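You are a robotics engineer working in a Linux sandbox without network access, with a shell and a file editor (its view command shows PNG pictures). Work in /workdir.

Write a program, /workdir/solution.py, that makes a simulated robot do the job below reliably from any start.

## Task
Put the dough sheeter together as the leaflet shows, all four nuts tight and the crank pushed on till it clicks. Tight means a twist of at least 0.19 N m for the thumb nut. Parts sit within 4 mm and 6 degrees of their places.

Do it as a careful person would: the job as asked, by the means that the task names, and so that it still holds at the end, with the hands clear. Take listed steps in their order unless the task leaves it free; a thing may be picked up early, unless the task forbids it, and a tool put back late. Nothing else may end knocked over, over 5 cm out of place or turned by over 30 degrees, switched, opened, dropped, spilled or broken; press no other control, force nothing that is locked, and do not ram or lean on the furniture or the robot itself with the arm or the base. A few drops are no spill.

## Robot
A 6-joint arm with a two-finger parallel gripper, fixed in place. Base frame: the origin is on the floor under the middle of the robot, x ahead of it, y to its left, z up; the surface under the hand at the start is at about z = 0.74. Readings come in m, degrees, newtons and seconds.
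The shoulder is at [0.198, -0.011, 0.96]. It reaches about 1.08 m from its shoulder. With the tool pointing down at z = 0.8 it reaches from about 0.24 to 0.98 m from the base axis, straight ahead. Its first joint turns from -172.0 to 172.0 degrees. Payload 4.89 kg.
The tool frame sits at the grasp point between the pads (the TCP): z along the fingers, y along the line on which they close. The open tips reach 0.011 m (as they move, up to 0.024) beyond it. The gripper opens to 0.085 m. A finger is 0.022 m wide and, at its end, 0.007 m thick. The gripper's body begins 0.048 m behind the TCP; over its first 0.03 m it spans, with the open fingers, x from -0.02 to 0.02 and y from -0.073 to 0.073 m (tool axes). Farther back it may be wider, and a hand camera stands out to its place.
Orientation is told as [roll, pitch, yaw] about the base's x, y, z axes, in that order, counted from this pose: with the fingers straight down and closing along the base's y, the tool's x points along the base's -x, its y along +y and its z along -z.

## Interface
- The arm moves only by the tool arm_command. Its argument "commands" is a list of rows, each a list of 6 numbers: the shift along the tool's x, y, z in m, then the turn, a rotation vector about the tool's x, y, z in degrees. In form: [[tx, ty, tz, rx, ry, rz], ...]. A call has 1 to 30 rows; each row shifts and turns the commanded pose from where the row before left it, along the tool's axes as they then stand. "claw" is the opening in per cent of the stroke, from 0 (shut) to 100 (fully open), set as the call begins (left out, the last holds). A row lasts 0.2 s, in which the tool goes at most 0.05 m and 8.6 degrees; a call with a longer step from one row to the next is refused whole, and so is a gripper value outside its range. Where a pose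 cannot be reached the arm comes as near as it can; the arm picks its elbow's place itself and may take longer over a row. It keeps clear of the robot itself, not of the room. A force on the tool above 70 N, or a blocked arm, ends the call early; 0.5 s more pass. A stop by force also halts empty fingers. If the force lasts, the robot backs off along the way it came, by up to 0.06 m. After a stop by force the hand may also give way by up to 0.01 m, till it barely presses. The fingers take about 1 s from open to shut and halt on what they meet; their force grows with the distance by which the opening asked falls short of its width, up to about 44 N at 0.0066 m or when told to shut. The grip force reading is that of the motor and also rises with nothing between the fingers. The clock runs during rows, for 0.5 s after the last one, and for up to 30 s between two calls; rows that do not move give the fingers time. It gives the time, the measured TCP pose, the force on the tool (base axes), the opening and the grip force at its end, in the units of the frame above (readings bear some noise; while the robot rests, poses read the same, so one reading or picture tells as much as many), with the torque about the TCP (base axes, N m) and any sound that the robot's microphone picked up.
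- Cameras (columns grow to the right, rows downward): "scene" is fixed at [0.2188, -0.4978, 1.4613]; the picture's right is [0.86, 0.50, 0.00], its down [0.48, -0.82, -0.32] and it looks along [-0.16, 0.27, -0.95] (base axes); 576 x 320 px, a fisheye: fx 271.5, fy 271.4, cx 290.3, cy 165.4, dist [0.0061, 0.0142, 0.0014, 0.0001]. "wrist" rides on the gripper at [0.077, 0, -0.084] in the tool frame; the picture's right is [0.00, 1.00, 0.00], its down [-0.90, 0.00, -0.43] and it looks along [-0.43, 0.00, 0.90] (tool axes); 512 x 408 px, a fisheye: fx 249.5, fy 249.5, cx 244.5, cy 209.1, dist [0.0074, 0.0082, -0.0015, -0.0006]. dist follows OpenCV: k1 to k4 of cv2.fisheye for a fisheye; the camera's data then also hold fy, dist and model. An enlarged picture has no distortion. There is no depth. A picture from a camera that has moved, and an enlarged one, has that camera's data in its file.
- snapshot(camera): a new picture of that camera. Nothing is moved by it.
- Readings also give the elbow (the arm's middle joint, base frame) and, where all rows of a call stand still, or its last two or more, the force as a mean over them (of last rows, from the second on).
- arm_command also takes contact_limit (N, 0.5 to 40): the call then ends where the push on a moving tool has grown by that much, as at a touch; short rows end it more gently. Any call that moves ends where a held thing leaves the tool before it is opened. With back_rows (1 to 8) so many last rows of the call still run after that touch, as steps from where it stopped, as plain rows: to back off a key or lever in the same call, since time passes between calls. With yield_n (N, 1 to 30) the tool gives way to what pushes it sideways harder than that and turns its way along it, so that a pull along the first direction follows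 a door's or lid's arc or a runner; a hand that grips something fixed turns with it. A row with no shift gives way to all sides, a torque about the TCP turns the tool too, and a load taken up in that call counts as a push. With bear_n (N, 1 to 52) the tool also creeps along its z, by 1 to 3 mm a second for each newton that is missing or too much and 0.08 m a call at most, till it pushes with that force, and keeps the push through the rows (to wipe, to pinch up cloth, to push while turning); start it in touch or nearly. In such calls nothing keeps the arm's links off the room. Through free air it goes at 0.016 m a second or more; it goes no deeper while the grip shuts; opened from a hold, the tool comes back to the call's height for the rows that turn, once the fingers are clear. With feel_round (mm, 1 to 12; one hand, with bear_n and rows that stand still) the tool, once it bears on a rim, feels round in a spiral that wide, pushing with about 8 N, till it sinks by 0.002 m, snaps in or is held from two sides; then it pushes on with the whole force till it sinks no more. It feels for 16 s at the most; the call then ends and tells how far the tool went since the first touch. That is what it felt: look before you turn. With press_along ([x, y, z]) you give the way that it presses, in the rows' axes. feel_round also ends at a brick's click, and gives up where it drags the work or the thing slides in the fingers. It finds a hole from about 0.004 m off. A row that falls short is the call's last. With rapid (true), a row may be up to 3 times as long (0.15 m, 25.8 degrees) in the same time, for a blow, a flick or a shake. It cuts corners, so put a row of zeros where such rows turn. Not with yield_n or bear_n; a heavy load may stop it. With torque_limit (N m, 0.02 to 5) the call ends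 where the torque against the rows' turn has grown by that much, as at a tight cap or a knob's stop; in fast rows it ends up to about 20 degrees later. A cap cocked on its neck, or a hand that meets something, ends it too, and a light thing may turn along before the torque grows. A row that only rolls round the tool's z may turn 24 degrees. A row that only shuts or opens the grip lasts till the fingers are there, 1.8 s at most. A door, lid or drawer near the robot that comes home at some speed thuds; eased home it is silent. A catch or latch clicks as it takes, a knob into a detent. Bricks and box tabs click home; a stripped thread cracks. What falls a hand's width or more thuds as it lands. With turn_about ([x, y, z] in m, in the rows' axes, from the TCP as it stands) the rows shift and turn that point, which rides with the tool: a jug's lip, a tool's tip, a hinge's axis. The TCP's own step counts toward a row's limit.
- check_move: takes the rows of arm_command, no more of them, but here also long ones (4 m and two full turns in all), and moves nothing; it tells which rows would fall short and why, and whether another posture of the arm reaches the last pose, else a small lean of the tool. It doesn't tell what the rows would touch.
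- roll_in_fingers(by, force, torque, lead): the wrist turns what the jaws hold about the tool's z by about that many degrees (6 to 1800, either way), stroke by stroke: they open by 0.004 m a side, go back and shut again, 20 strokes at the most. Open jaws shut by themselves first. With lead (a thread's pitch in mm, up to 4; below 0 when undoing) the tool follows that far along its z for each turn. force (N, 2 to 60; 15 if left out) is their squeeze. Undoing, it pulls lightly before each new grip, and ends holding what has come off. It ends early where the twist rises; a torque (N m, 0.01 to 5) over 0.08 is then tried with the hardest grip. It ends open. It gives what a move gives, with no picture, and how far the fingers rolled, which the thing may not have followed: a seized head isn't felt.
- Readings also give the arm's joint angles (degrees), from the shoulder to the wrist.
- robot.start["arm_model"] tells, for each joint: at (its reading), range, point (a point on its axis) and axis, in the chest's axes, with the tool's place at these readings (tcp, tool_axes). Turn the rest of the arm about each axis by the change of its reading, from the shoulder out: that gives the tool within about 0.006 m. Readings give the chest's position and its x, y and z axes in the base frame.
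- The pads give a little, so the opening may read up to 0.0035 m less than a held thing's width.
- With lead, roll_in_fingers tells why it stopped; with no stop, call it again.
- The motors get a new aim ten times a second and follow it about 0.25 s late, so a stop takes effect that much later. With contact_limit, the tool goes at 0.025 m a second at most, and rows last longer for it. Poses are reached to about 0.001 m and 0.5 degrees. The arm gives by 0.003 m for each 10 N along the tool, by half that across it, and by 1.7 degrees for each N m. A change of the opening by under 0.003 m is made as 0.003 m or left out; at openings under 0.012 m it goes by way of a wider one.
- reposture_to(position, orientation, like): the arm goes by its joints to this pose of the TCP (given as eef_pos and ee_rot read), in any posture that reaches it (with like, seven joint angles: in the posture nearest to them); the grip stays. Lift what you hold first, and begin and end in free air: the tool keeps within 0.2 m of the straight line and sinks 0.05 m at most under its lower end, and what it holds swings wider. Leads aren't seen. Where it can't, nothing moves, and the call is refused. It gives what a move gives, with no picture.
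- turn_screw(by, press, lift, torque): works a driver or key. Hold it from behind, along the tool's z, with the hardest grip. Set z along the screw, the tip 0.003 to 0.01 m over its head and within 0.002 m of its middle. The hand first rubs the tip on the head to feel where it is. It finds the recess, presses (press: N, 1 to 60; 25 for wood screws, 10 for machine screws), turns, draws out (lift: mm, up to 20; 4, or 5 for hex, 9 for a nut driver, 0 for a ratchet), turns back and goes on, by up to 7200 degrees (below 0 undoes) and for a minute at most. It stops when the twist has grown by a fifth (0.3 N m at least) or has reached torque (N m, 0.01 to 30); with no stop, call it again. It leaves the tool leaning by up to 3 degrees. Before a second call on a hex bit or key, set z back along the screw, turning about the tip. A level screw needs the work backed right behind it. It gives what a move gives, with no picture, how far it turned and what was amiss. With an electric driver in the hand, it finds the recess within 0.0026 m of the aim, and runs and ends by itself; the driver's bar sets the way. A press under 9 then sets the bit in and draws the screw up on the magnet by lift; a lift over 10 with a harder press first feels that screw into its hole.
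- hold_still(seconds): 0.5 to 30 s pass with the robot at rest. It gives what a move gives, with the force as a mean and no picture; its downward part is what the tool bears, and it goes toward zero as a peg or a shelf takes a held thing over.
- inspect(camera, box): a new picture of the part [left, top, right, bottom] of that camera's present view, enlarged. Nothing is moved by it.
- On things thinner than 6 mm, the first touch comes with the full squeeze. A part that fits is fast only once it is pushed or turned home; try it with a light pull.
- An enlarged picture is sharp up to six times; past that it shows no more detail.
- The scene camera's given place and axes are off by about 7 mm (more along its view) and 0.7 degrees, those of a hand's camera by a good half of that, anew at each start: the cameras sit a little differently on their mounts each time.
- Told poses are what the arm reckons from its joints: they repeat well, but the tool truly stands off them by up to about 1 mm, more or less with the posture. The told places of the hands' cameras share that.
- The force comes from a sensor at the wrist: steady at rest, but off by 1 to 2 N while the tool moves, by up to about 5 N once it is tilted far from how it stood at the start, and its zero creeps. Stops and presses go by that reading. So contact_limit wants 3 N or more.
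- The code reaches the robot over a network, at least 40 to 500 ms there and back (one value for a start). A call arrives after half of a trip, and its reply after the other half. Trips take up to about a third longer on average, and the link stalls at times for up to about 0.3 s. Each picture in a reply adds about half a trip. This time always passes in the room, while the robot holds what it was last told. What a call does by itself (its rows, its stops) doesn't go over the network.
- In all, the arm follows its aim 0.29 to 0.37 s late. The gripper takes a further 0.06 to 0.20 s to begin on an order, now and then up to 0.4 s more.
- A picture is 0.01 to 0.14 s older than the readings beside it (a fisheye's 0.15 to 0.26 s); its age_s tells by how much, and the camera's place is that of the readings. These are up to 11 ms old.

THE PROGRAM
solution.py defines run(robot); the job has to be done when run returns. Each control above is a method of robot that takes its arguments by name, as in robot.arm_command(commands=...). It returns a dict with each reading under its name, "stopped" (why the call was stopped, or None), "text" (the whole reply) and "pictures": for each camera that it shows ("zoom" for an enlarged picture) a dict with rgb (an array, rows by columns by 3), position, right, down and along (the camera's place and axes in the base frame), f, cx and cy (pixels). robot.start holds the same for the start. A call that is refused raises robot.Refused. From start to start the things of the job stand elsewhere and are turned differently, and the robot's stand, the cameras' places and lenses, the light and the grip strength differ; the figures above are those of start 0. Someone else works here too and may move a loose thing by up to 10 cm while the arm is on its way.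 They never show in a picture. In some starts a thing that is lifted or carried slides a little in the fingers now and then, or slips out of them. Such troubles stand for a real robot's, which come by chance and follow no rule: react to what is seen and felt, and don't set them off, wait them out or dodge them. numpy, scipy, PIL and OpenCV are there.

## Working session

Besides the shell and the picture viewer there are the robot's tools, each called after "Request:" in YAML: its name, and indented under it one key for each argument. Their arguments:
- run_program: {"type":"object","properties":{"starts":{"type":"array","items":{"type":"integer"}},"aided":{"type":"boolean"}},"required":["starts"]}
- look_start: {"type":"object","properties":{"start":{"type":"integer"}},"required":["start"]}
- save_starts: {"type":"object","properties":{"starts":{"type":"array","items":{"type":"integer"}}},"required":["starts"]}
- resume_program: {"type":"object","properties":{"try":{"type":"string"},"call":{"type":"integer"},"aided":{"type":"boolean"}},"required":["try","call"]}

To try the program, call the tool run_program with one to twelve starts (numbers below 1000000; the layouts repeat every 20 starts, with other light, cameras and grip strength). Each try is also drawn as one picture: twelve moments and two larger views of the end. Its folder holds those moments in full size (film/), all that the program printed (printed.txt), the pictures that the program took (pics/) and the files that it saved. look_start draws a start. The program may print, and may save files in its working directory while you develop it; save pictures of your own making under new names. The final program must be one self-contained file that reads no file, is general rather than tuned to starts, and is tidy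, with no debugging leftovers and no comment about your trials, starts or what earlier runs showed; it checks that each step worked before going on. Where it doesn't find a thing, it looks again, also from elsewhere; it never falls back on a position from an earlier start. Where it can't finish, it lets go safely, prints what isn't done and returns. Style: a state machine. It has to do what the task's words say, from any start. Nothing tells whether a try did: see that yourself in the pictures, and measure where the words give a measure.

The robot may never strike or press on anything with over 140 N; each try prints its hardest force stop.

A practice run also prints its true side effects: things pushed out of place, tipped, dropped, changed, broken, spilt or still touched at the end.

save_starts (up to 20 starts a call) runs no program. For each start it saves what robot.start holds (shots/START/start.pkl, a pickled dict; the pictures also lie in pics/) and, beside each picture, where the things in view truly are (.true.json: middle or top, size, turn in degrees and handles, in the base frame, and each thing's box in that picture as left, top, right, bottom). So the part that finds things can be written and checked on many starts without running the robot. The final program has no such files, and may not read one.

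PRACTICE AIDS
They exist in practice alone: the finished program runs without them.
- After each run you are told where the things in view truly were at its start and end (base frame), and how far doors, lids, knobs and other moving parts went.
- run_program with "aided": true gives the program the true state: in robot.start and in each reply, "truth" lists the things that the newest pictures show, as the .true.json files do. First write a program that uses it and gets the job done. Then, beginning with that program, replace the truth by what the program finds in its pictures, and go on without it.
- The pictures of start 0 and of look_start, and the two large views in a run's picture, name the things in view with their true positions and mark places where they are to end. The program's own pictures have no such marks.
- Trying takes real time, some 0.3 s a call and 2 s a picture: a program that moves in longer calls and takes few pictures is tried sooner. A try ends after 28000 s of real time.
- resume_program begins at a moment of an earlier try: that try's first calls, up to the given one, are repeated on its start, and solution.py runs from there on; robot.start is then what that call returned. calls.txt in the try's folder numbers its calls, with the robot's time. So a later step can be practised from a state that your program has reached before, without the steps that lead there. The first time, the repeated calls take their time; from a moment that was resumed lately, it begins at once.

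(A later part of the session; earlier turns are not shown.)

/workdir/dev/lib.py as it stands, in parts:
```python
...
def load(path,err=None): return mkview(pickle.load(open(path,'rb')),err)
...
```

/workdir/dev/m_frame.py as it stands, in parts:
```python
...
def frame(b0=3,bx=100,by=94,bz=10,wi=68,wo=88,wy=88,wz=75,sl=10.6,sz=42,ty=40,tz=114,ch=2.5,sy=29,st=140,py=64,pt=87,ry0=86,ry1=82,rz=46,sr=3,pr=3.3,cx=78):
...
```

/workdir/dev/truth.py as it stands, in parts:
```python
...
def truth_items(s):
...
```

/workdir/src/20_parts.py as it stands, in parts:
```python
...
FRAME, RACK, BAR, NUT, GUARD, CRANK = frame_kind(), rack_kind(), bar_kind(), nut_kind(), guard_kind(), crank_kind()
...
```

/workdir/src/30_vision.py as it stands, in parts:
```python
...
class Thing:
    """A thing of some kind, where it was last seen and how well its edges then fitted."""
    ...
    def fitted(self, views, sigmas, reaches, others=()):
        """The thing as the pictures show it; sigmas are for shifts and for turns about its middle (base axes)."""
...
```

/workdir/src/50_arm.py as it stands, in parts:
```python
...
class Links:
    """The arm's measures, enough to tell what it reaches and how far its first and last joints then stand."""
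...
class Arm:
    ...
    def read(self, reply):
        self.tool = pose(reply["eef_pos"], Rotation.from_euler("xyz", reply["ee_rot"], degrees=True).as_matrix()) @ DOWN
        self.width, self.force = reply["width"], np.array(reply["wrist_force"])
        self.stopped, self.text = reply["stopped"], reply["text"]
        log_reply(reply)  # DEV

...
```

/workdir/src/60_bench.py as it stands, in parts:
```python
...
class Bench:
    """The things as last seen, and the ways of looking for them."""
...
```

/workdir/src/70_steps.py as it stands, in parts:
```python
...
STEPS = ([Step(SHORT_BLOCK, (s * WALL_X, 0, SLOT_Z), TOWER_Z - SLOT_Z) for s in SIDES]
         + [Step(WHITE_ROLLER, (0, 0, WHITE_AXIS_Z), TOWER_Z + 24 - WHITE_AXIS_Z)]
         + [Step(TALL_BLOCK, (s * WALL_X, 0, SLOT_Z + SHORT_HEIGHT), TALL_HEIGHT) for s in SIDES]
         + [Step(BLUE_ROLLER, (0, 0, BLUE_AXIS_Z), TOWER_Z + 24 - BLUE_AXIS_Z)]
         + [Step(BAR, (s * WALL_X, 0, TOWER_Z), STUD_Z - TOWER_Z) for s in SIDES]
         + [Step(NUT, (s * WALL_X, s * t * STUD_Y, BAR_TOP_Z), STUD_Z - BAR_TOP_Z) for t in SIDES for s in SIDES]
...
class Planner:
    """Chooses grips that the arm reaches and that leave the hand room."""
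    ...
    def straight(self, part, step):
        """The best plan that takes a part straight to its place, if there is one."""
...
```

```bash
cd /workdir && cat src/70_steps.py
```

```text
# ---------------------------------------------------------------- the leaflet's steps

THREAD_PITCH, THREAD_LENGTH, NUT_TORQUE = 1.0 * MM, 6.3 * MM, 0.3


class Step:
    """A part and its place on the frame (mm).

    The part comes in along `way` and can first touch `entry` before its place. Till then it keeps `berth`
    away from the rollers. `turns` are the turns of the part that are as good as none.
    """

    def __init__(self, kind, place, entry, yaw=0.0, way=(0, 0, -1), berth=0.0, turns=None):
        self.kind, self.goal = kind, flat_pose(*np.array(place) * MM, yaw)
        self.entry, self.way, self.berth = entry * MM, np.array(way, float), berth * MM
        self.turns = turns or kind.like_turns

    def short_of(self, distance, berth=0.0):
        return shift(*-self.way * distance) @ self.goal @ shift(y=-berth)

    def left_to_go(self, place):
        return (self.goal - place)[:3, 3] @ self.way

    def is_met_by(self, place, slack=0.0):
        """Whether a part at this pose (frame axes) sits in its place, or up to the slack short of it."""
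        off = np.linalg.norm((self.short_of(np.clip(self.left_to_go(place), 0, slack)) - place)[:3, 3])
        if self.kind is CRANK:
            return off < 3 * MM and angle_between(place[:3, 0], self.goal[:3, 0]) < 5
        return off < 3 * MM and turn_between(self.kind, place, self.goal) < 5


STEPS = ([Step(SHORT_BLOCK, (s * WALL_X, 0, SLOT_Z), TOWER_Z - SLOT_Z) for s in SIDES]
         + [Step(WHITE_ROLLER, (0, 0, WHITE_AXIS_Z), TOWER_Z + 24 - WHITE_AXIS_Z)]
         + [Step(TALL_BLOCK, (s * WALL_X, 0, SLOT_Z + SHORT_HEIGHT), TALL_HEIGHT) for s in SIDES]
         + [Step(BLUE_ROLLER, (0, 0, BLUE_AXIS_Z), TOWER_Z + 24 - BLUE_AXIS_Z)]
         + [Step(BAR, (s * WALL_X, 0, TOWER_Z), STUD_Z - TOWER_Z) for s in SIDES]
         + [Step(NUT, (s * WALL_X, s * t * STUD_Y, BAR_TOP_Z), STUD_Z - BAR_TOP_Z) for t in SIDES for s in SIDES]
         + [Step(WHITE_TABLE, (0, -PIN_Y, WALL_Z), PIN_Z - WALL_Z, berth=8),
            Step(GREEN_TABLE, (0, PIN_Y, WALL_Z), PIN_Z - WALL_Z, yaw=180, berth=8),
            Step(GUARD, (0, 0, BAR_TOP_Z), NUT_HEIGHT),
            Step(CRANK, (SHOULDER_X, 0, BLUE_AXIS_Z), SHAFT_TIP_X - SHOULDER_X, way=(-1, 0, 0),
                 turns=[np.eye(4), turn("x", 180)])])


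# ---------------------------------------------------------------- grips

class Grip:
    """The tool's pose in a part's axes, and the part's width between the fingers."""

    def __init__(self, tool, width):
        self.tool, self.width = tool, width
        self.openings = sorted({min(width + extra * MM, FULL_WIDTH) for extra in (18, 11, 6)}, reverse=True)


def from_above(tips, yaw, width, attitude=np.eye(4)):
    """A grip by where the finger tips are (mm), how the hand is turned and the width (mm)."""
    return Grip(attitude @ raised(tool_pose(np.array(tips) * MM, yaw), tip_depth(width * MM)), width * MM)


class Pinch:
    """Two opposite faces of a part that the fingers can close on, given by the boxes (mm) between them."""

    def __init__(self, axis, *boxes):
        self.axis = np.eye(3)["xyz".index(axis)]
        self.middle = np.vstack(boxes).mean(0) * MM
        self.width = np.ptp(boxes[0] @ self.axis) * MM
        self.patches = [np.array(list(itertools.product(*np.linspace(b.min(0), b.max(0), 7).T))) * MM for b in boxes]

    def hold(self, tool):
        """The share of the least covered face that lies under the pads."""
        patches = [apply(inverse(tool), patch) - (0, 0, tip_depth(self.width)) for patch in self.patches]
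        return min(np.mean((np.abs(p[:, 0]) < 0.0105) & (p[:, 2] < -0.5 * MM) & (p[:, 2] > -0.036)) for p in patches)


def block_pinches(height):
    low, high = height / 2 - 12, height / 2 + 12
    return [Pinch("x", box(-13.7, 13.7, -9.7, 9.7, low, high)),
            Pinch("y", *(box(s * 10.7, s * 13.7, -13.7, 13.7, low, high) for s in SIDES))]


ROLLER_GRIPS = [from_above((-8, 0, -12), yaw, 44) for yaw in (0, 180)]
TABLE_GRIPS = [from_above((s * 56, -13, 8), t * 90, 6) for s in SIDES for t in SIDES]
TURNING_GRIP = from_above((0, 0, 11), 0, 26)
GRIPS = {SHORT_BLOCK: [from_above((0, 0, 11), 90, 28)], TALL_BLOCK: [from_above((0, 0, 28), 90, 28)],
         WHITE_ROLLER: ROLLER_GRIPS, BLUE_ROLLER: ROLLER_GRIPS, BAR: [from_above((0, 0, 2.2), 0, 80)],
         NUT: [from_above((0, 0, 4), 0, 26)], WHITE_TABLE: TABLE_GRIPS, GREEN_TABLE: TABLE_GRIPS,
         GUARD: [from_above((0, 0, 15), 0, 13)],
         CRANK: [from_above((5, 0, -6), yaw, 22, turn("x", roll)) for yaw in (0, 180) for roll in (0, 180)]}

ROLLER_PINCHES = [Pinch("y", box(x - 10, x + 10, -22, 22, -3, 3)) for x in (-8, -33, 17)]
TABLE_PINCHES = [Pinch("x", box(s * 53, s * 59, y - 11, y + 11, 6, 26)) for s in SIDES for y in (-30, -13, 4)]
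PINCHES = {SHORT_BLOCK: block_pinches(SHORT_HEIGHT), TALL_BLOCK: block_pinches(TALL_HEIGHT),
           WHITE_ROLLER: ROLLER_PINCHES, BLUE_ROLLER: ROLLER_PINCHES,
           BAR: [Pinch("y", box(-10, 10, -40, 40, 0, BAR_HEIGHT)), Pinch("x", box(-10, 10, -11, 11, 0, BAR_HEIGHT)),
                 Pinch("z", box(-10, 10, 6, 24, 0, BAR_HEIGHT))],
           NUT: [Pinch("y", box(-4, 4, -13, 13, 5, 16))], WHITE_TABLE: TABLE_PINCHES, GREEN_TABLE: TABLE_PINCHES,
           GUARD: [Pinch("y", box(-11, 11, -6.5, 6.5, 14, 32)), Pinch("y", box(-11, 11, -32, 32, 0, 12))],
           CRANK: [Pinch("y", box(0, 12, -11, 11, -2, 2)), Pinch("z", box(2, 23, -2, 2, -11, 11)),
                   Pinch("y", box(32, 54, 54, 76, -2, 2)), Pinch("z", box(28, 50, 63, 67, -11, 11))]}

UPRIGHT = [np.eye(4)]
ON_SIDE = {axis: [turn(axis, 90 * s) for s in SIDES] for axis in "xy"}
RESTS = {SHORT_BLOCK: UPRIGHT + ON_SIDE["x"] + ON_SIDE["y"], TALL_BLOCK: UPRIGHT + ON_SIDE["x"] + ON_SIDE["y"],
         NUT: UPRIGHT + ON_SIDE["y"], BAR: UPRIGHT + ON_SIDE["y"], CRANK: UPRIGHT + [turn("x", 180)]}


def backed_off(tool, distance):
    return tool @ shift(z=-distance)


def lowest(shape, place):
    return (shape.corners @ place[2, :3]).min() + place[2, 3]


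class Plan:
    """How a part is gripped. It goes to its place with the turn `put_turn`, or else back on the bench at `lay`."""

    def __init__(self, place, grip, opening, put_turn=None, lay=None):
        self.place, self.grip, self.opening, self.put_turn, self.lay = place, grip, opening, put_turn, lay


class Planner:
    """Chooses grips that the arm reaches and that leave the hand room."""

    def __init__(self, bench):
        self.bench, self.links = bench, bench.arm.links
        self.failed = []

    def can_stand(self, tool, width):
        housings = self.links.wrist(tool)[0]
        return (self.links.reaches(tool) and lowest(hand_shape(width), tool) > self.bench.z + 0.8 * MM
                and housings[:, 2].min() > self.bench.z + 0.13
                and np.linalg.norm((housings[0] - self.links.base)[:2]) > 0.25)

    def room(self, tool, grip, openings, part):
        """The worth of a pose for the hand, mostly its room up to 8 mm, and the opening to come in with."""
        if not self.can_stand(tool, grip.width):
            return -1.0, None
        way = [tool, backed_off(tool, 0.025), backed_off(tool, 0.06), raised(backed_off(tool, 0.06), 0.08)]
        flaw = abs(self.links.solve(tool)[2]) * 0.003 * MM
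        flaw += sum(3 * MM for other in self.failed if np.allclose(other, tool, atol=0.1))
        options = []
        for narrowing, opening in enumerate(openings):
            gap = self.bench.clearance(way, opening, part)
            options.append((min(gap, 8 * MM) - narrowing * MM - flaw if gap > 0.3 * MM else -1.0, opening))
            if gap > 8 * MM:
                break
        return max(options)

    def straight(self, part, step):
        """The best plan that takes a part straight to its place, if there is one."""
        best, plan, goal = -0.5, None, self.bench.frame.place @ step.goal
        for grip in GRIPS[step.kind]:
            picks = [(*self.room(place @ grip.tool, grip, grip.openings, part), place)
                     for place in (part.place @ like for like in step.kind.like_turns) if slant(place @ grip.tool) < 35]
            puts = [(self.room(goal @ like @ grip.tool, grip, grip.openings[-1:], part)[0], like)
                    for like in step.turns if picks and slant(goal @ like @ grip.tool) < 5]
            if puts:
                (pick, opening, place), (put, like) = (max(o, key=lambda option: option[0]) for o in (picks, puts))
                log("  grip", round(pick * 1e3, 1), opening, round(put * 1e3, 1))  # DEV
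                if min(pick, put) + 0.2 * max(pick, put) > best:
                    best, plan = min(pick, put) + 0.2 * max(pick, put), Plan(place, grip, opening, put_turn=like)
        return plan

    def slant_grips(self, part):
        """Grips that take a part as it lies and can stand it on the bench again: (worth, its pose, grip, rest)."""
        kind = part.kind
        for like, pinch, rest in itertools.product(kind.like_turns, PINCHES[kind], RESTS.get(kind, UPRIGHT)):
            place, rest = part.place @ like, raised(rest, self.bench.z - lowest(kind.shape, rest))
            if abs(place[2, :3] @ pinch.axis) > 0.6 or abs(rest[2, :3] @ pinch.axis) > 0.01:
                continue
            for lean, side, depth in itertools.product(range(-70, 71, 10), SIDES, (9 * MM, 3 * MM, -2 * MM)):
                ahead = -Rotation.from_rotvec(lean * pinch.axis, degrees=True).apply(rest[2, :3])
                tool = pose(pinch.middle + ahead * (depth - tip_depth(pinch.width)),
                            np.c_[np.cross(side * pinch.axis, ahead), side * pinch.axis, ahead])
                if slant(place @ tool) > 60:
                    continue
                for floor in (place, rest, place):
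                    up = floor[2, :3] - pinch.axis * (floor[2, :3] @ pinch.axis)
                    lack = self.bench.z + 1.5 * MM - lowest(hand_shape(pinch.width), floor @ tool)
                    tool = shift(*up / (up @ up) * max(lack, 0)) @ tool
                if pinch.hold(tool) > 0.25:
                    worth = pinch.hold(tool) - tilt(rest) / 45 - slant(place @ tool) / 80 - abs(lean) / 160
                    yield worth, place, Grip(tool, pinch.width), rest

    def free_pose(self, part, grip, rest):
        """A pose of the hand that stands the part on a free piece of the bench, if there is one."""
        bench, limit = self.bench, np.linalg.norm(self.bench.frame.middle[:2]) + 0.08
        spots = bench.frame.place[:3, 3] + 0.025 * np.array(list(itertools.product(range(-18, 19), range(-18, 19), [0])))
        room = np.min([thing.kind.shape.distance(apply(inverse(thing.place), spots + (0, 0, 0.01)))
                       for thing in bench.all_but(part)], axis=0)
        spots = [spot for spot in spots[room > part.kind.radius + 0.035] if np.linalg.norm(spot[:2]) < limit
                 and depth_within(bench.outline, spot) > part.kind.radius + 0.04]
        centred = shift(*-apply(rest, part.kind.middle) * (1, 1, 0)) @ rest @ grip.tool
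        for spot in sorted(spots, key=lambda spot: np.linalg.norm(spot - part.middle))[:60]:
            tools = [flat_pose(spot[0], spot[1], 0, yaw) @ centred for yaw in range(0, 360, 30)]
            for tool in sorted(tools, key=lambda tool: abs(tool[:2, 2] @ (spot - self.links.base)[:2])):
                if self.can_stand(tool, grip.width) and self.links.reaches(raised(tool, 0.2)) and bench.clearance(
                        [tool, backed_off(tool, 0.04), raised(tool, 0.05), raised(tool, 0.15)],
                        grip.openings[0], part) > 0.01:
                    return tool
        return None

    def by_way_of_bench(self, part):
        """The best plan that stands a part on a free piece of the bench, as near to upright as it can."""
        searches = 0
        for worth, place, grip, rest in sorted(self.slant_grips(part), key=lambda option: -option[0])[:250]:
            tool = place @ grip.tool
            if any(np.allclose(other, tool, atol=0.1) for other in self.failed):
                continue
            room, opening = self.room(tool, grip, grip.openings, part)
            if room > -0.5 and gap_between(hand_shape(opening), tool, part.kind.shape, place) > 0.5 * MM:
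                lay, searches = self.free_pose(part, grip, rest), searches + 1
                log("  turnover", round(worth, 2), "room", round(room * 1e3, 1), "slant", round(slant(tool)), lay is not None and round(slant(lay)), "rest", round(tilt(rest)), "w", grip.width)  # DEV
                if lay is not None:
                    return Plan(place, grip, opening, lay=lay)
                if searches > 5:
                    break
        return None
```

```bash
cd /workdir && cat src/80_job.py src/90_run.py
```

```text
# ---------------------------------------------------------------- the job

HOVER = 0.015
MOST_SETBACKS, MOST_STATES = 8, 90


class Job:
    """A state machine: each state is a method that returns the next state."""

    def __init__(self, robot):
        self.arm = Arm(robot)
        self.bench = Bench(self.arm)
        self.planner = Planner(self.bench)
        self.todo = list(STEPS)
        self.part = self.plan = self.held = self.taken_at = None
        self.fastened = False
        self.setbacks = self.misses = self.states = 0

    @property
    def step(self):
        return self.todo[0]

    def run(self, state=None):
        state = state or self.get_bearings
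        while state and self.setbacks <= MOST_SETBACKS and self.states <= MOST_STATES:
            log("==", state.__name__, self.step.kind.name if self.todo else "", f"call {_N['call'] - 1}")  # DEV
            dev_state(self, state)  # DEV
            self.states += 1
            try:
                state = state()
            except (Trouble, self.arm.robot.Refused) as trouble:
                print(f"Setback: {trouble}")
                log("  TROUBLE", trouble)  # DEV
                self.setbacks += 1
                state = self.recover
        if state:
            self.give_up()

    # -------- ways

    def way_up(self, tool):
        """Poses from this one up to the height at which the hand and its load pass over the sheeter."""
        links, top = self.arm.links, max(thing.corners[:, 2].max() for thing in self.bench.sheeter)
        bottom = lowest(hand_shape(0.02), tool)
        if self.held is not None:
            bottom = min(bottom, lowest(self.part.kind.shape, tool @ self.held))
        height = top + 0.03 - bottom
        if height < 0.005:
            return []
        high = links.drawn_in(raised(tool, height))
        if height < 0.07 or np.allclose(high[:2, 3], tool[:2, 3]):
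            return [high]
        return [links.drawn_in(raised(tool, 0.06), 0.002), high]

    def rise(self):
        way = self.way_up(self.arm.aim)
        if way:
            self.arm.move(*way, step=0.025)

    def travel_over(self, goal, **options):
        """Go up, across and to a stand over the goal."""
        over = (self.way_up(goal) or [goal])[-1]
        self.arm.move(*self.way_up(self.arm.aim), over, step=0.045 if self.held is None else 0.035, **options)

    def come_down(self, goal):
        """Come down from over the goal, the last part of the way ready to stop at a touch."""
        way = self.way_up(goal)[-2::-1]
        if way:
            self.arm.move(*way)
        self.arm.move(goal, step=0.005, contact_limit=8)

    def pick_pose(self, gap=None):
        """The pose of the grip, or the one before it at which the finger tips are this far from the part."""
        grip = self.plan.grip
        tool = self.part.place @ grip.tool
        if gap is None:
            return tool
        nearest = apply(inverse(tool), self.part.corners)[:, 2].min()
        return backed_off(tool, tip_depth(grip.width) - nearest + gap)

    def put_pose(self, short, berth=0.0):
        return self.bench.frame.place @ self.step.short_of(short, berth) @ self.plan.put_turn @ inverse(self.held)

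    # -------- the part in the hand

    def holding(self):
        return 0.65 * self.plan.grip.width < self.arm.width < self.plan.grip.width + 3 * MM

    def load(self):
        return Thing(self.part.kind, self.arm.tool @ self.held)

    def left_to_go(self):
        return self.step.left_to_go(inverse(self.bench.frame.place) @ self.load().place)

    def see_held(self, also=()):
        """See how the part sits in the fingers; gives the picture, or None if the part is not made out."""
        self.arm.rest()
        if not self.holding():
            raise Trouble(f"the {self.part.kind.name} slipped out")
        view = self.arm.zoom(np.vstack([self.load().corners, *also]), 25)
        held, score = fit_held(view, self.part.kind, self.held, self.plan.grip.width)
        if score < DOUBTFUL:
            return None
        self.held = held
        return view

    def let_go(self):
        """Open the fingers a little; the part counts as lying where it then is."""
        self.part.place = self.load().place
        self.bench.loose.append(self.part)
        self.held = None
        self.arm.set_width(self.plan.grip.openings[-1] + MM)

    # -------- states: finding

    def get_bearings(self):
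        bench = self.bench
        if not bench.find_frame():
            raise Trouble("the frame was not found")
        views = bench.survey()
        if not bench.calibrate(views):
            raise Trouble("the frame was not made out")
        bench.take_stock(views)
        return self.choose_part

    def choose_part(self):
        """Take the nearest part for the step; of blocks that seem to be the other kind, the least sure one."""
        bench, kind = self.bench, self.step.kind
        goal = bench.frame.place @ self.step.goal
        parts = [thing for thing in bench.loose if thing.kind in alike(kind)]
        if not parts:
            self.part = Thing(kind, goal, 0.0)
            bench.loose.append(self.part)
            return self.look_around
        self.part = min(parts, key=lambda thing: (thing.kind is not kind and thing.score,
                                                  np.linalg.norm(thing.middle - goal[:3, 3])))
        return self.plan_grip

    def look_around(self):
        """Look for the part around the place where it was, then all over the bench."""
        bench, part = self.bench, self.part
        self.rise()
        self.arm.set_width(FULL_WIDTH)
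        if not (bench.find_again(part, bench.views_round(part.middle), part.middle, 0.25)
                or bench.find_again(part, bench.survey(), bench.frame.middle, 0.6)):
            raise Trouble(f"the {part.kind.name} was not found")
        if part.kind is not self.step.kind:
            return self.choose_part
        place = inverse(bench.frame.place) @ part.place
        if part.kind is NUT and self.step.is_met_by(place, THREAD_LENGTH) and not self.fastened:
            self.travel_over(self.turning_pose(0.03), claw=claw_for(TURNING_GRIP.openings[1]))
            return self.tighten
        return self.complete if self.step.is_met_by(place) else self.plan_grip

    def find_sheeter(self):
        self.rise()
        if not self.bench.find_sheeter():
            raise Trouble("the frame was not found again")
        return self.carry

    # -------- states: taking

    def plan_grip(self):
        self.plan = self.planner.straight(self.part, self.step) or self.planner.by_way_of_bench(self.part)
        if self.plan is None:
            raise Trouble(f"there is no room to grip the {self.part.kind.name}")
        self.part.place = self.plan.place
        return self.approach

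    def approach(self):
        """See the part from above and again from close by."""
        arm, part = self.arm, self.part
        for close in (False, True):
            hover = self.pick_pose(max(0.025, self.bench.z + 0.06 - part.corners[:, 2].max()))
            if close:
                arm.move(*self.way_up(hover)[-2::-1], hover)
            else:
                self.travel_over(hover, claw=claw_for(self.plan.opening))
            if close or slant(hover) < 12:
                arm.rest()
                before = part.place
                if not self.bench.track(part, arm.zoom(part.corners, 15)):
                    return self.look_around
                if part.kind is not self.step.kind:
                    return self.choose_part
                if np.linalg.norm((part.place - before)[:3, 3]) > 0.008 or np.abs(part.place - before).max() > 0.25:
                    return self.plan_grip
        return self.pick

    def pick(self):
        arm = self.arm
        self.taken_at = self.pick_pose()
        self.planner.failed.append(self.taken_at)
        arm.move(self.pick_pose(0.004), self.taken_at, step=0.005, contact_limit=6)
        arm.set_width(0, rows=5)
        log("  gripped", arm.width, fmt6(inverse(self.taken_at) @ arm.tool))  # DEV
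        if not self.holding():
            arm.set_width(self.plan.opening)
            raise Trouble(f"the {self.part.kind.name} was not gripped")
        self.planner.failed.pop()
        self.held = inverse(self.plan.grip.tool)
        self.bench.loose.remove(self.part)
        arm.move(raised(arm.aim, 0.02), step=0.008)
        return self.carry if self.plan.lay is None else self.set_down

    def set_down(self):
        """Put the part on the bench, where the plan has it or else where it came from."""
        arm, lay = self.arm, self.taken_at if self.plan.lay is None else self.plan.lay
        self.travel_over(raised(lay, 0.03))
        self.come_down(raised(lay, 0.03))
        if self.plan.lay is not None and self.see_held():
            lay = lay @ inverse(self.plan.grip.tool) @ inverse(self.held)
        arm.try_move(raised(lay, 0.008), raised(lay, -0.003), step=0.003, contact_limit=4)
        self.let_go()
        arm.move(backed_off(arm.aim, 0.035), step=0.01)
        return self.look_again

    def look_again(self):
        self.rise()
        self.arm.set_width(FULL_WIDTH)
        return self.plan_grip if self.bench.examine(self.part, self.part.middle, [self.part]) else self.look_around

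    # -------- states: fitting

    def carry(self):
        hover = self.put_pose(self.step.entry + HOVER, self.step.berth)
        self.travel_over(hover)
        self.come_down(hover)
        return self.align

    def align(self):
        """See the part in the fingers and the frame in the same pictures, and bring the one over the other."""
        arm, bench, step = self.arm, self.bench, self.step
        close = self.see_held([apply(bench.frame.place @ step.short_of(step.entry - 0.015), step.kind.shape.corners)])
        if close is None:
            return self.set_down
        if not bench.track_frame([arm.snapshot(), close], [self.load()]):
            return self.find_sheeter
        seat = self.put_pose(0.0)
        if slant(seat) > 20 or not arm.links.reaches(seat) or bench.clearance([seat], arm.width) < -MM:
            return self.set_down
        arm.move_exactly(self.put_pose(step.entry + 0.003))
        return self.insert

    def insert(self):
        """Slide the part in, giving way sideways, till it meets its seat."""
        arm, step = self.arm, self.step
        slack = {NUT: THREAD_LENGTH, CRANK: 0.006}.get(step.kind, 0.0)
        arm.try_move(self.put_pose(slack - 0.004), step=0.003, contact_limit=8 if slack else 12, yield_n=2)
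        self.fastened = "snap" in arm.text
        log("  at", fmt6(inverse(self.bench.frame.place @ step.goal @ self.plan.put_turn) @ self.load().place), arm.force)  # DEV
        if self.left_to_go() > slack + 0.0025 or not self.holding():
            self.see_held()
        if self.left_to_go() > slack + 0.003:
            return self.back_out
        if step.kind is CRANK:
            return self.push_home
        self.let_go()
        return self.tighten if step.kind is NUT else self.check_part

    def back_out(self):
        """The part did not go in: look again, and after that look for the frame anew or take a new grip."""
        way = self.bench.frame.place[:3, :3] @ self.step.way
        self.arm.move(shift(*-way * max(self.step.entry + HOVER - self.left_to_go(), 0.005)) @ self.arm.aim, step=0.008)
        self.misses += 1
        if self.misses % 4 < 2:
            return self.align if self.misses % 4 else self.set_down
        self.arm.move(self.put_pose(self.step.entry + HOVER, self.step.berth))
        return self.find_sheeter if self.misses % 4 == 2 else self.set_down

    def push_home(self):
        """Push the crank harder and harder till it clicks."""
        arm = self.arm
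        for beyond in (0.003, 0.007, 0.011, 0.015, 0.019):
            if not self.fastened:
                arm.try_move(self.put_pose(-beyond), step=0.0015, contact_limit=40)
                self.fastened = "snap" in arm.text
                log("  push", round(self.left_to_go() * 1e3, 1), arm.force, self.fastened)  # DEV
        arm.try_move(arm.tool, step=0.003)
        if not self.fastened:
            return self.back_out
        self.let_go()
        return self.check_part

    def turning_pose(self, height):
        """Where the hand turns the step's nut when that is so high on its stud; its jaws lie across the bar."""
        goal = self.bench.frame.place @ self.step.short_of(height)
        tools = [goal @ turn("z", yaw) @ TURNING_GRIP.tool for yaw in (90, -90)]
        return min(tools, key=lambda tool: abs(self.arm.links.solve(tool)[2]))

    def tighten(self):
        """See how high the nut stands on its stud and turn it down, till it is tight on the bar."""
        arm, bench = self.arm, self.bench
        nuts = [Thing(NUT, bench.frame.place @ self.step.short_of(height * MM)) for height in (0, 2, 4, 6, 8)]
        arm.rest()
        view = arm.zoom(nuts[2].corners, 30)
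        nut = best_of(nut.fitted([view], (0.4 * MM, 0.4 * MM, 2 * MM, 0, 0, 0), (2 * MM, MM, 0.6 * MM), bench.sheeter)
                      for nut in nuts)
        height = self.step.left_to_go(inverse(bench.frame.place) @ nut.place)
        log("  nut", round(nut.score, 2), round(height * 1e3, 1), self.fastened)  # DEV
        if nut.score < LIKELY:
            return self.look_around
        if self.fastened and height < 2 * MM:
            return self.check_part
        arm.move_exactly(self.turning_pose(height))
        self.fastened = arm.roll(1080, THREAD_PITCH, NUT_TORQUE)
        return self.tighten

    # -------- states: checking

    def seen_in_place(self, step, view):
        """The step's part as the picture shows it in its place, or None. The crank may have swung round."""
        bench, goal = self.bench, self.bench.frame.place @ step.goal
        others = [thing for thing in bench.sheeter if np.linalg.norm((thing.place - goal)[:3, 3]) > 0.005
                  or thing.kind is not step.kind]
        rolls = range(0, 360, 10) if step.kind is CRANK else (0,)
        part = best_of(Thing(step.kind, goal @ turn("x", roll)).fitted(
            [view], (MM, MM, MM, 1, 1, 1), (3 * MM, 1.5 * MM, MM), others) for roll in rolls)
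        log("  placed", step.kind.name, round(part.score, 2), fmt6(inverse(goal) @ part.place))  # DEV
        return part if part.score > DOUBTFUL and step.is_met_by(inverse(bench.frame.place) @ part.place) else None

    def check_part(self):
        self.rise()
        self.arm.rest(2.0 if self.step.kind is CRANK else 0.5)
        part = self.seen_in_place(self.step, self.arm.zoom(self.part.corners, 30))
        if part is None:
            return self.look_around
        self.part.become(part)
        return self.complete

    def complete(self):
        bench, step = self.bench, self.todo.pop(0)
        bench.loose.remove(self.part)
        bench.fitted.append((step.kind, inverse(bench.frame.place) @ self.part.place if step.kind is CRANK
                             else step.goal))
        self.part, self.fastened, self.planner.failed = None, False, []
        self.setbacks = self.misses = self.states = 0
        return self.choose_part if self.todo else self.finish

    def finish(self):
        """Take the hand well clear."""
        self.bench.go_and_rest(self.bench.poses_round(self.bench.frame.middle, 0.3)[1])
        print("The dough sheeter is put together.")

    # -------- states: after a setback

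    def recover(self):
        arm = self.arm
        arm.rest()
        arm.aim = arm.tool
        if self.bench.outline is None:
            return self.get_bearings
        if not self.todo:
            return self.finish
        if self.held is not None and self.holding():
            self.rise()
            return self.find_sheeter if self.plan.lay is None and self.setbacks % 2 else self.set_down
        if self.held is not None:
            self.let_go()
        elif self.way_up(arm.aim):
            arm.move(backed_off(arm.aim, 0.03), step=0.01)
        return self.look_around if self.part else self.choose_part

    def give_up(self):
        """Put down what is held, take the hand clear and tell what is left."""
        try:
            if self.held is not None and self.holding():
                self.set_down()
            if self.bench.frame:
                self.rise()
        except (Trouble, self.arm.robot.Refused) as trouble:
            print(f"Setback: {trouble}")
        print("Not done: " + ", ".join(step.kind.name for step in self.todo))


def run(robot):
    Job(robot).run()
```

```bash
cd /workdir && cat dev/devlog.py dev/x1.py dev/lib.py dev/t2.py dev/truth.py dev/show.py build.py lg.sh dev/r0.py res.py; ls sv sv/0 runs
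```

```text
import pickle, time
np.set_printoptions(precision=2, suppress=True, linewidth=200)
_LOG = open("log.txt", "w")
_N = dict(pic=0, call=0)
def log(*a):
    print(*a, file=_LOG, flush=True)
def log_reply(r):
    extra = [l for l in r["text"].split("\n") if not l.startswith(("time_s", "eef_pos", "ee_rot", "wrist_force", "moment", "width", "grasp_force", "joint", "elbow", "chest", "truth"))]
    log(f"   #{_N['call']} t={r['time_s']}", r["eef_pos"], r["ee_rot"], "F", r["wrist_force"], "M", r["moment"], "w", r["width"], r["grasp_force"], "q6", r["joint angles"][-1], *extra)
    _N["call"] += 1
    _guard()
class _Abort(BaseException): pass
_T0 = time.time()
def _guard():
    if _N["call"] > 1300 or _N["pic"] > 300 or time.time() - _T0 > 4200: raise _Abort("development limit")
def log_picture(pic, arm):
    pickle.dump(dict(pic, tool=arm.tool, width=arm.width, err=arm.mount_error), open(f"v{_N['pic']:03d}.pkl", "wb"))
    log(f"  #{_N['call']} picture", _N["pic"]); _N["pic"] += 1; _N["call"] += 1; _guard()
def fmt(m):
    return f"({m[0,3]*1e3:.1f} {m[1,3]*1e3:.1f} {m[2,3]*1e3:.1f} | {heading(m):.1f} tilt {angle_between(m[:3,2],(0,0,1)):.1f})"
def fmt6(m):
    return str(untwist(m) * (1e3, 1e3, 1e3, 1, 1, 1))
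def dev_state(job, state):
    kinds = {k.name: k for k in globals().values() if isinstance(k, Kind)}
    class P(pickle.Pickler):
        def persistent_id(self, o):
            if o is job.arm.robot: return ("robot", 0)
            if isinstance(o, Kind): return ("kind", o.name)
            if isinstance(o, Step) and o in STEPS: return ("step", STEPS.index(o))
            if isinstance(o, Thing): return ("thing", (id(o), o.kind.name, {a: b for a, b in vars(o).items() if a != "kind"}))
    d = dict(job={k: v for k, v in vars(job).items() if k not in ("arm", "bench", "planner") and not callable(v)}, bench={k: v for k, v in vars(job.bench).items() if k != "arm"},
             arm={k: v for k, v in vars(job.arm).items() if k not in ("robot", "lens", "links")}, links=vars(job.arm.links),
             lens={k: v for k, v in vars(job.arm.lens).items() if k in ("focal", "centre", "dist", "size")}, state=state.__name__, N=dict(_N))
    P(open(f"state{_N['call'] - 1:04d}.pkl", "wb")).dump(d)
def dev_restore(robot, data):
    import base64, io, zlib
    path = io.BytesIO(zlib.decompress(base64.b64decode(data)))
    job = Job.__new__(Job); job.arm = Arm.__new__(Arm); job.arm.robot = robot; job.bench = Bench(job.arm)
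    job.arm.links = Links.__new__(Links); job.planner = Planner(job.bench); job.arm.lens = View.__new__(View)
    kinds = {k.name: k for k in globals().values() if isinstance(k, Kind)}; things = {}
    class U(pickle.Unpickler):
        def persistent_load(self, p):
            t, v = p
            if t == "kind": return kinds[v]
            if t == "step": return STEPS[v]
            if t == "grip": return GRIPS[kinds[v[0]]][v[1]]
            if t == "thing":
                if v[0] not in things: things[v[0]] = Thing(kinds[v[1]], None); vars(things[v[0]]).update(v[2])
                return things[v[0]]
    d = U(path).load()
    vars(job).update(d["job"]); vars(job.bench).update(d["bench"]); vars(job.arm).update(d["arm"])
    vars(job.arm.links).update(d["links"]); vars(job.arm.lens).update(d["lens"]); _N.update(d["N"])
    return job, getattr(job, d["state"])
def run(robot):
    job=Job(robot); job.todo=[STEPS[i] for i in (0,1,2,3,4,5,6,7,8,12,13,14,15)]
    job.run()
import glob,pickle,sys,os,json,time
for f in sorted(glob.glob('/workdir/src/[0-8]*.py')):
    exec(compile(open(f).read(),f,'exec'),globals())
MOUNT0 = pose((0.0768, 0, -0.0845), Rotation.from_matrix(np.array([[0, -0.9028, -0.43], [1, 0, 0], [0, -0.43, 0.9028]])).as_matrix())
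def mkview(p,err=None,width=0.085):
    v=View(p,np.eye(4),p.get('width',width),np.eye(4) if err is None else err); v.tool=p['tool'] if 'tool' in p else v.told@inverse(MOUNT0); v.occluders=[(v.occluders[0][0],v.tool)]; return v
def load(path,err=None): return mkview(pickle.load(open(path,'rb')),err)
def overlay(view,items,scale=1,col=(0,255,0)):
    im=cv2.resize(view.rgb[...,::-1],None,fx=scale,fy=scale,interpolation=cv2.INTER_CUBIC).copy()
    for shape,P in items:
        idx,px,n=edges_in_view(view,shape,inverse(view.camera)@P)
        for p in (px+0.5)*scale-0.5: cv2.circle(im,(int(round(p[0]*16)),int(round(p[1]*16))),10,col,-1,cv2.LINE_AA,4)
    return im
def grid(ims,cols):
    h=max(i.shape[0] for i in ims); w=max(i.shape[1] for i in ims)
    ims=[cv2.copyMakeBorder(i,0,h-i.shape[0],0,w-i.shape[1],0) for i in ims]
    while len(ims)%cols: ims.append(np.zeros_like(ims[0]))
    return np.vstack([np.hstack(ims[i:i+cols]) for i in range(0,len(ims),cols)])
def verts(build,d):
    s,r=build(**d); return np.vstack(list(s)+list(r))*MM
def fit_dims(views,build,dims,P,sig,reaches,free=None,spacing=2.0,viewsig=0.4*MM,camsig=None,err=None):
    """joint fit of pose, dims, per view offsets and (optionally) the mount"""
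    dims=dict(dims); keys=[k for k in dims if free is None or k in free]
    err=np.zeros(6) if err is None else err.copy(); off=np.zeros((len(views),3)); d0=dict(dims); pp=np.zeros(6)
    for reach in reaches:
        sh=Shape(*build(**dims),spacing=spacing); V0=verts(build,dims); dV=[(verts(build,{**dims,k:dims[k]+0.05})-V0)/0.05 for k in keys]
        nk=len(keys); N=12+nk+3*len(views); tr=[]
        def loc(pp,err,off,k): return inverse(shift(*off[k])@views[k].told@twist(err))@P@twist(pp)
        for k,v in enumerate(views):
            M=loc(pp,err,off,k); v.camera=shift(*off[k])@v.told@twist(err)
            idx,px,n=edges_in_view(v,sh,M); pts=sh.points[idx]; sc=v.focal[0]/np.linalg.norm(apply(M,pts),axis=1).mean()
            span=max(reach*sc,2.5); o,s=edge_steps(v,px,n,span); J=np.zeros((len(idx),N))
            f=lambda M_,p_: ((v.pixels(apply(M_,p_))-px)*n).sum(1)/sc
            for i in range(6):
                e=np.zeros(6); e[i]=1e-5 if i<3 else 1e-3
                J[:,i]=f(loc(pp+e,err,off,k),pts)/e[i]; J[:,6+i]=f(loc(pp,err+e,off,k),pts)/e[i]
            a,b,t=sh.ends[idx].T; a=a.astype(int); b=b.astype(int)
            for i in range(nk): J[:,12+i]=f(M,pts+0.01*(dV[i][a]*(1-t[:,None])+dV[i][b]*t[:,None]))/0.01
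            for i in range(3):
                o2=off.copy(); o2[k,i]+=1e-5; J[:,12+nk+3*k+i]=f(loc(pp,err,o2,k),pts)/1e-5
            tr.append((o/sc,trust(s),J,sh.weights[idx],span/sc))
        S=np.r_[np.maximum(sig,1e-9),camsig if camsig is not None else [1e-9]*6,[3.0]*nk,[viewsig]*3*len(views)]
        cur=np.r_[pp,err if camsig is not None else np.zeros(6),[dims[k]-d0[k] for k in keys],off.ravel()]
        st=np.zeros(N)
        for nar in (0.6,0.45,0.35,0.3):
            H=np.eye(N); g=-cur/S; h=t_=0
            for o,t,J,w,span in tr:
                J=J*S; L=t*np.exp(-0.5*((o-(J@st)[:,None])/(span*nar))**2); r=np.arange(len(L)); b=L.argmax(1)
                W=J*(w*L[r,b]/(0.4*MM)**2)[:,None]; H+=W.T@J; g+=W.T@o[r,b]; h+=w@np.minimum(L[r,b]/0.7,1); t_+=w.sum()
            st=np.linalg.solve(H,g)
        st*=S; pp+=st[:6]; err+=st[6:12]; off+=st[12+nk:].reshape(-1,3)
        for i,k in enumerate(keys): dims[k]+=st[12+i]
    for k,v in enumerate(views): v.camera=shift(*off[k])@v.told@twist(err)
    return P@twist(pp),dims,err,off,h/t_
np.set_printoptions(precision=4,suppress=True,linewidth=160)
def log(*a): pass
def fmt(m): return f"({m[0,3]*1e3:.1f} {m[1,3]*1e3:.1f} {m[2,3]*1e3:.1f} | {heading(m):.1f} tilt {angle_between(m[:3,2],(0,0,1)):.1f})"
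def fmt6(m): return str((untwist(m) * (1e3, 1e3, 1e3, 1, 1, 1)).round(2))
def vload(run,n,err=None):
    p=pickle.load(open(f'/workdir/runs/{run}/v{n:03d}.pkl','rb')); return mkview(p,p['err'] if err is None else err)
exec(open('/workdir/dev/lib.py').read()); exec(open('/workdir/dev/truth.py').read())
from multiprocessing import Pool
def one(s):
    t0=time.time(); items=truth_items(s); V=[load(f'/workdir/sv/{s}/f{k}.pkl') for k in range(6)]
    b=Bench(None); b.colour=bench_colour(V); b.frame=b.search(V,()).find((FRAME,),1,least=.25)[0]; g=[Q for k,Q in items if k is FRAME][0]
    p,sc=fit_edges(V,FRAME.shape,lambda p,k: inverse(V[k].told@twist(p[6:]))@g@twist(p[:6]),(0.0003,0.0003,MM/5,0,0,.3)+(0.005,)*3+(0.5,)*3,np.array([10,8,6,4,3,2,1.5,1])*MM)
    b.frame.place=g@twist(p[:6])
    for v in V: v.camera=v.told@twist(p[6:])
    t1=time.time()
    b.take_stock(V); out=f'{s} n={len(b.loose)} fr {b.frame.score:.2f} '; last=None
    for th in b.fixtures+b.loose:
        kind=th.kind; T=[Q for k,Q in items if k is kind]; e=''
        if T:
            Q=min(T,key=lambda Q:np.linalg.norm(Q[:2,3]-th.place[:2,3])); d=np.linalg.norm(Q[:2,3]-th.place[:2,3])*1000; a=wrap(heading(Q)-heading(th.place),kind.period or 1e-6)
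            if d>4 or abs(a)>5: e=f'!!{d:.0f},{a:.0f}'
        if e or kind is LEAFLET or th.score<.5: out+=(f'|{kind.name[:4]} ' if kind is not last else '')+f'{th.score*100:.0f}{e} '; last=kind
    v=min(V,key=lambda v:np.linalg.norm(v.tool[:2,3]-(.51,-.51)))
    return out+f' {t1-t0:.0f}+{time.time()-t1:.0f}s',overlay(v,[t.body for t in b.fixtures+b.loose],1,(255,0,255))
if __name__=='__main__':
    cv2.setNumThreads(1)
    R=Pool(2).map(one,[int(a) for a in sys.argv[1:]] or range(20))
    for o,_ in R: print(o)
    cv2.imwrite('/workdir/pics/m.png',cv2.resize(grid([i for _,i in R],5),None,fx=.75,fy=.75,interpolation=cv2.INTER_AREA))
KINDS={'sheeter frame':FRAME,'short bearing block':SHORT_BLOCK,'tall bearing block':TALL_BLOCK,'clamp bar':BAR,'white roller':WHITE_ROLLER,'blue roller':BLUE_ROLLER,'green dough table':GREEN_TABLE,'white dough table':WHITE_TABLE,'finger guard':GUARD,'thumb nut':NUT,'roller rest':RACK,'sheeter crank':CRANK}
def truth_items(s):
    out=[]
    for t in json.load(open(f'/workdir/sv/{s}/truth.json')):
        k=KINDS.get(t['name'])
        if k is None: continue
        yaw=t['yaw']-(90 if k in (WHITE_ROLLER,BLUE_ROLLER,CRANK) else 0)
        P=flat_pose(*t['centre'][:2],.74+k.rest,yaw)@shift(-k.middle[0],-k.middle[1],0)
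        out.append((k,P))
    return out
def far_views(s,c='f'):
    out=[]
    for k in range(6):
        p=pickle.load(open(f'/workdir/sv/{s}/{c}{k}.pkl','rb'))
        if (p['p'][0]-p['p'][1])*.7071>.7: out.append(p)
    return out
exec(open('/workdir/dev/lib.py').read())
run=sys.argv[1]; size=int(sys.argv[2]); cols=int(sys.argv[3]); ims=[]
for n in sys.argv[4:]:
    im=pickle.load(open(f'/workdir/runs/{run}/v{int(n):03d}.pkl','rb'))['rgb'][...,::-1]; k=size/max(im.shape[:2])
    im=cv2.resize(im,None,fx=k,fy=k,interpolation=cv2.INTER_AREA); cv2.putText(im,n,(4,16),0,.55,(0,255,255),1,cv2.LINE_AA); ims.append(im)
cv2.imwrite('/workdir/pics/m.png',grid(ims,cols))
import sys,glob,re
final='final' in sys.argv
extra=[a for a in sys.argv[1:] if a.endswith('.py')]
parts=[open(f).read() for f in sorted(glob.glob('/workdir/src/*.py'))]
if not final: parts.insert(1 if not parts[0].startswith('"""') or 'import' in parts[0] else 2,open('/workdir/dev/devlog.py').read())
text=''.join(parts)+''.join('\n\n'+open(f).read() for f in extra)
if final: text=''.join(l for l in text.splitlines(True) if not l.rstrip().endswith('# DEV'))
compile(text,'solution.py','exec'); open('/workdir/solution.py','w').write(text); print(len(text.splitlines()),'lines')
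#!/bin/bash
# lg.sh run [from-line] : condensed log
sed -n "${2:-1},\$p" /workdir/runs/$1/log.txt | grep -v "^  cmd\|picture [0-9]*$\|^  guess\|^  off" | grep -v "^   #.*[0-9]$" | grep -v "^   #.*mean force: [^a-z]*$" | sed 's/stopped in row \([0-9]*\): the force on the tool changed.*/CONTACT row \1/' | cut -c1-${3:-200}
def run(robot):
    job,state=dev_restore(robot,STATE)
    try: job.run(state)
    except Trouble as e: print(e)
"""python3 res.py RUN CALL runfile : builds solution.py with the state of that moment embedded as STATE"""
import sys,base64,zlib,subprocess
run,call,f=sys.argv[1],int(sys.argv[2]),sys.argv[3]
d=base64.b64encode(zlib.compress(open(f'/workdir/runs/{run}/state{call:04d}.pkl','rb').read())).decode()
open('/workdir/dev/_r.py','w').write(f'STATE="{d}"\n'+open(f).read())
subprocess.run(['python3','/workdir/build.py','/workdir/dev/_r.py'])
runs:
002_start1
003_start19
004_start19
005_start19
006_start19
007_start0
007_start1
007_start2
007_start3
007_start4
007_start5
007_start6
007_start7
007_start8
007_start9
008_start10
008_start11
008_start12
008_start13
008_start14
008_start15
008_start16
008_start17
008_start18
008_start19
009_start15
009_start17
009_start19
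009_start2
009_start3
009_start4
010_start19
011_start19
012_start19
013_start19
014_start19
015_start19
016_start19
017_start19
018_start19
018_start3
019_start0
019_start1
019_start2
019_start4

sv:
0
1
10
11
12
13
14
15
16
17
18
19
2
3
4
5
6
7
8
9

sv/0:
f0.pkl
f0.png
f1.pkl
f1.png
f2.pkl
f2.png
f3.pkl
f3.png
f4.pkl
f4.png
f5.pkl
f5.png
truth.json
z0.pkl
z0.png
z1.pkl
z1.png
z2.pkl
z2.png
z3.pkl
z3.png
z4.pkl
z4.png
z5.pkl
z5.png
```

```bash
cd /workdir && time python3 dev/t2.py 0 1 2 3 4 5 && ls shots shots/0 2>/dev/null | head -40
```

```text
0 n=16 fr 0.48 |leaf 82 |thum 71!!0,6  3+14s
1 n=16 fr 0.52 |leaf 84 |thum 79!!1,8 79!!1,6 71!!0,-10  3+14s
2 n=16 fr 0.64 |leaf 39 |thum 75!!1,-8  3+17s
3 n=16 fr 0.47 |leaf 87 |tall 54!!3,10 |thum 70!!1,-8 63!!1,-11 64!!1,8  2+15s
4 n=16 fr 0.48 |leaf 75 |thum 67!!1,6 67!!1,-9  2+15s
5 n=16 fr 0.51 |leaf 77 |thum 71!!1,8 66!!1,-8  2+15s
shots:
0
1
10
11
12
13
14
15
16
17
18
19
2
3
4
5
6
7
8
9

shots/0:
pics
start.pkl
real	0m54.188s
user	1m43.195s
sys	0m1.761s
```

```bash
cd /workdir && cat > dev/t5.py <<'EOF'
exec(open('/workdir/dev/lib.py').read()); exec(open('/workdir/dev/truth.py').read())
from multiprocessing import Pool
import types
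def mkbench(s):
    st=pickle.load(open(f'/workdir/shots/{s}/start.pkl','rb'))
    arm=types.SimpleNamespace(links=Links(st))
    b=Bench(arm); items=truth_items(s)
    b.frame=[Thing(k,P) for k,P in items if k is FRAME][0]
    b.fixtures=[Thing(k,P) for k,P in items if k is RACK]
    b.loose=[Thing(k,P) for k,P in items if k not in (RACK,FRAME)]
    return b
def one(s):
    b=mkbench(s); pl=Planner(b); out=f'{s}: '; t0=time.time()
    for step in STEPS:
        goal=b.frame.place@step.goal
        part=min([t for t in b.loose if t.kind is step.kind],key=lambda t:np.linalg.norm(t.middle-goal[:3,3]))
        L=[]
        globals()['log']=lambda *a:L.append(a)
        p=pl.straight(part,step)
        if p is None: out+=f'[{step.kind.name} NONE {L}] '
        else:
            g=max(min(a[1],a[3]) for a in L)
            out+=f'{g:.0f} '
        b.loose.remove(part); b.fitted.append((step.kind,step.goal))
    return out+f'{time.time()-t0:.0f}s'
if __name__=='__main__':
    for o in Pool(2).map(one,[int(a) for a in sys.argv[1:]] or range(20)): print(o)
EOF
time python3 dev/t5.py
```

```text
multiprocessing.pool.RemoteTraceback: 
"""
Traceback (most recent call last):
  File "/workdir/dev/t5.py", line 16, in one
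    part=min([t for t in b.loose if t.kind is step.kind],key=lambda t:np.linalg.norm(t.middle-goal[:3,3]))
ValueError: min() iterable argument is empty
"""

The above exception was the direct cause of the following exception:

Traceback (most recent call last):
  File "/workdir/dev/t5.py", line 27, in <module>
    for o in Pool(2).map(one,[int(a) for a in sys.argv[1:]] or range(20)): print(o)
             ~~~~~~~~~~~^^^^^^^^^^^^^^^^^^^^^^^^^^^^^^^^^^^^^^^^^^^^^^^^^
ValueError: min() iterable argument is empty

real	1m13.033s
user	2m24.058s
sys	0m0.137s
```

```bash
cd /workdir && sed -i 's/        part=min(\[t for t in b.loose/        if not [t for t in b.loose if t.kind is step.kind]: out+="- "; b.fitted.append((step.kind,step.goal)); continue\n        part=min([t for t in b.loose/' dev/t5.py && time python3 dev/t5.py
```

```text
0: 2 2 8 7 7 8 4 4 5 6 5 6 5 5 8 - 26s
1: 2 2 8 7 7 8 4 4 5 6 5 6 5 5 8 - 23s
2: 2 2 8 7 7 8 4 [clamp bar NONE [('  grip', -1000.0, None, np.float64(4.1))]] 4 6 4 6 5 5 8 - 13s
3: 2 2 8 7 7 8 4 4 5 6 5 6 5 5 8 - 21s
4: 2 2 8 7 7 8 4 4 4 6 4 6 5 5 8 - 16s
5: [short block NONE [('  grip', -1000.0, 0.046, np.float64(1.9))]] 2 8 7 7 8 4 4 5 6 5 6 5 5 8 - 16s
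6: 2 2 8 7 7 8 4 4 5 6 5 6 5 5 8 - 16s
7: 2 2 8 7 7 8 4 4 5 6 5 6 5 5 8 - 13s
8: 2 2 8 7 7 8 4 4 5 6 5 6 5 5 8 - 17s
9: 2 2 8 7 7 8 4 4 5 6 5 6 5 5 8 - 21s
10: 2 2 8 7 7 8 4 4 5 6 5 6 5 5 8 - 24s
11: 2 2 8 7 7 8 4 4 5 6 5 6 5 5 8 - 16s
12: 2 2 8 7 7 8 4 4 5 6 5 6 5 5 8 - 19s
13: 2 2 8 0 7 8 4 4 5 6 5 6 5 5 8 - 17s
14: 2 2 8 7 7 8 4 4 5 6 5 6 5 5 8 - 12s
15: 2 2 8 7 7 8 4 4 5 6 5 6 5 5 8 [crank NONE [('  grip', 7.8, 0.04, -1000.0), ('  grip', 7.7, 0.04, -1000.0)]] 14s
16: 2 2 8 7 7 8 4 4 5 6 5 6 5 [green dough table NONE [('  grip', -1000.0, None, np.float64(5.2)), ('  grip', 8.0, 0.024, -1000.0), ('  grip', -1000.0, None, np.float64(5.1)), ('  grip', 8.0, 0.024, -1000.0)]] 8 - 11s
17: 2 2 8 7 7 8 4 4 5 6 5 6 5 5 8 - 11s
18: 2 2 8 7 7 8 4 4 4 6 4 6 5 5 8 - 11s
19: 2 2 8 7 7 8 4 4 5 6 5 6 5 5 8 - 8s
real	2m47.611s
user	5m31.719s
sys	0m0.142s
```

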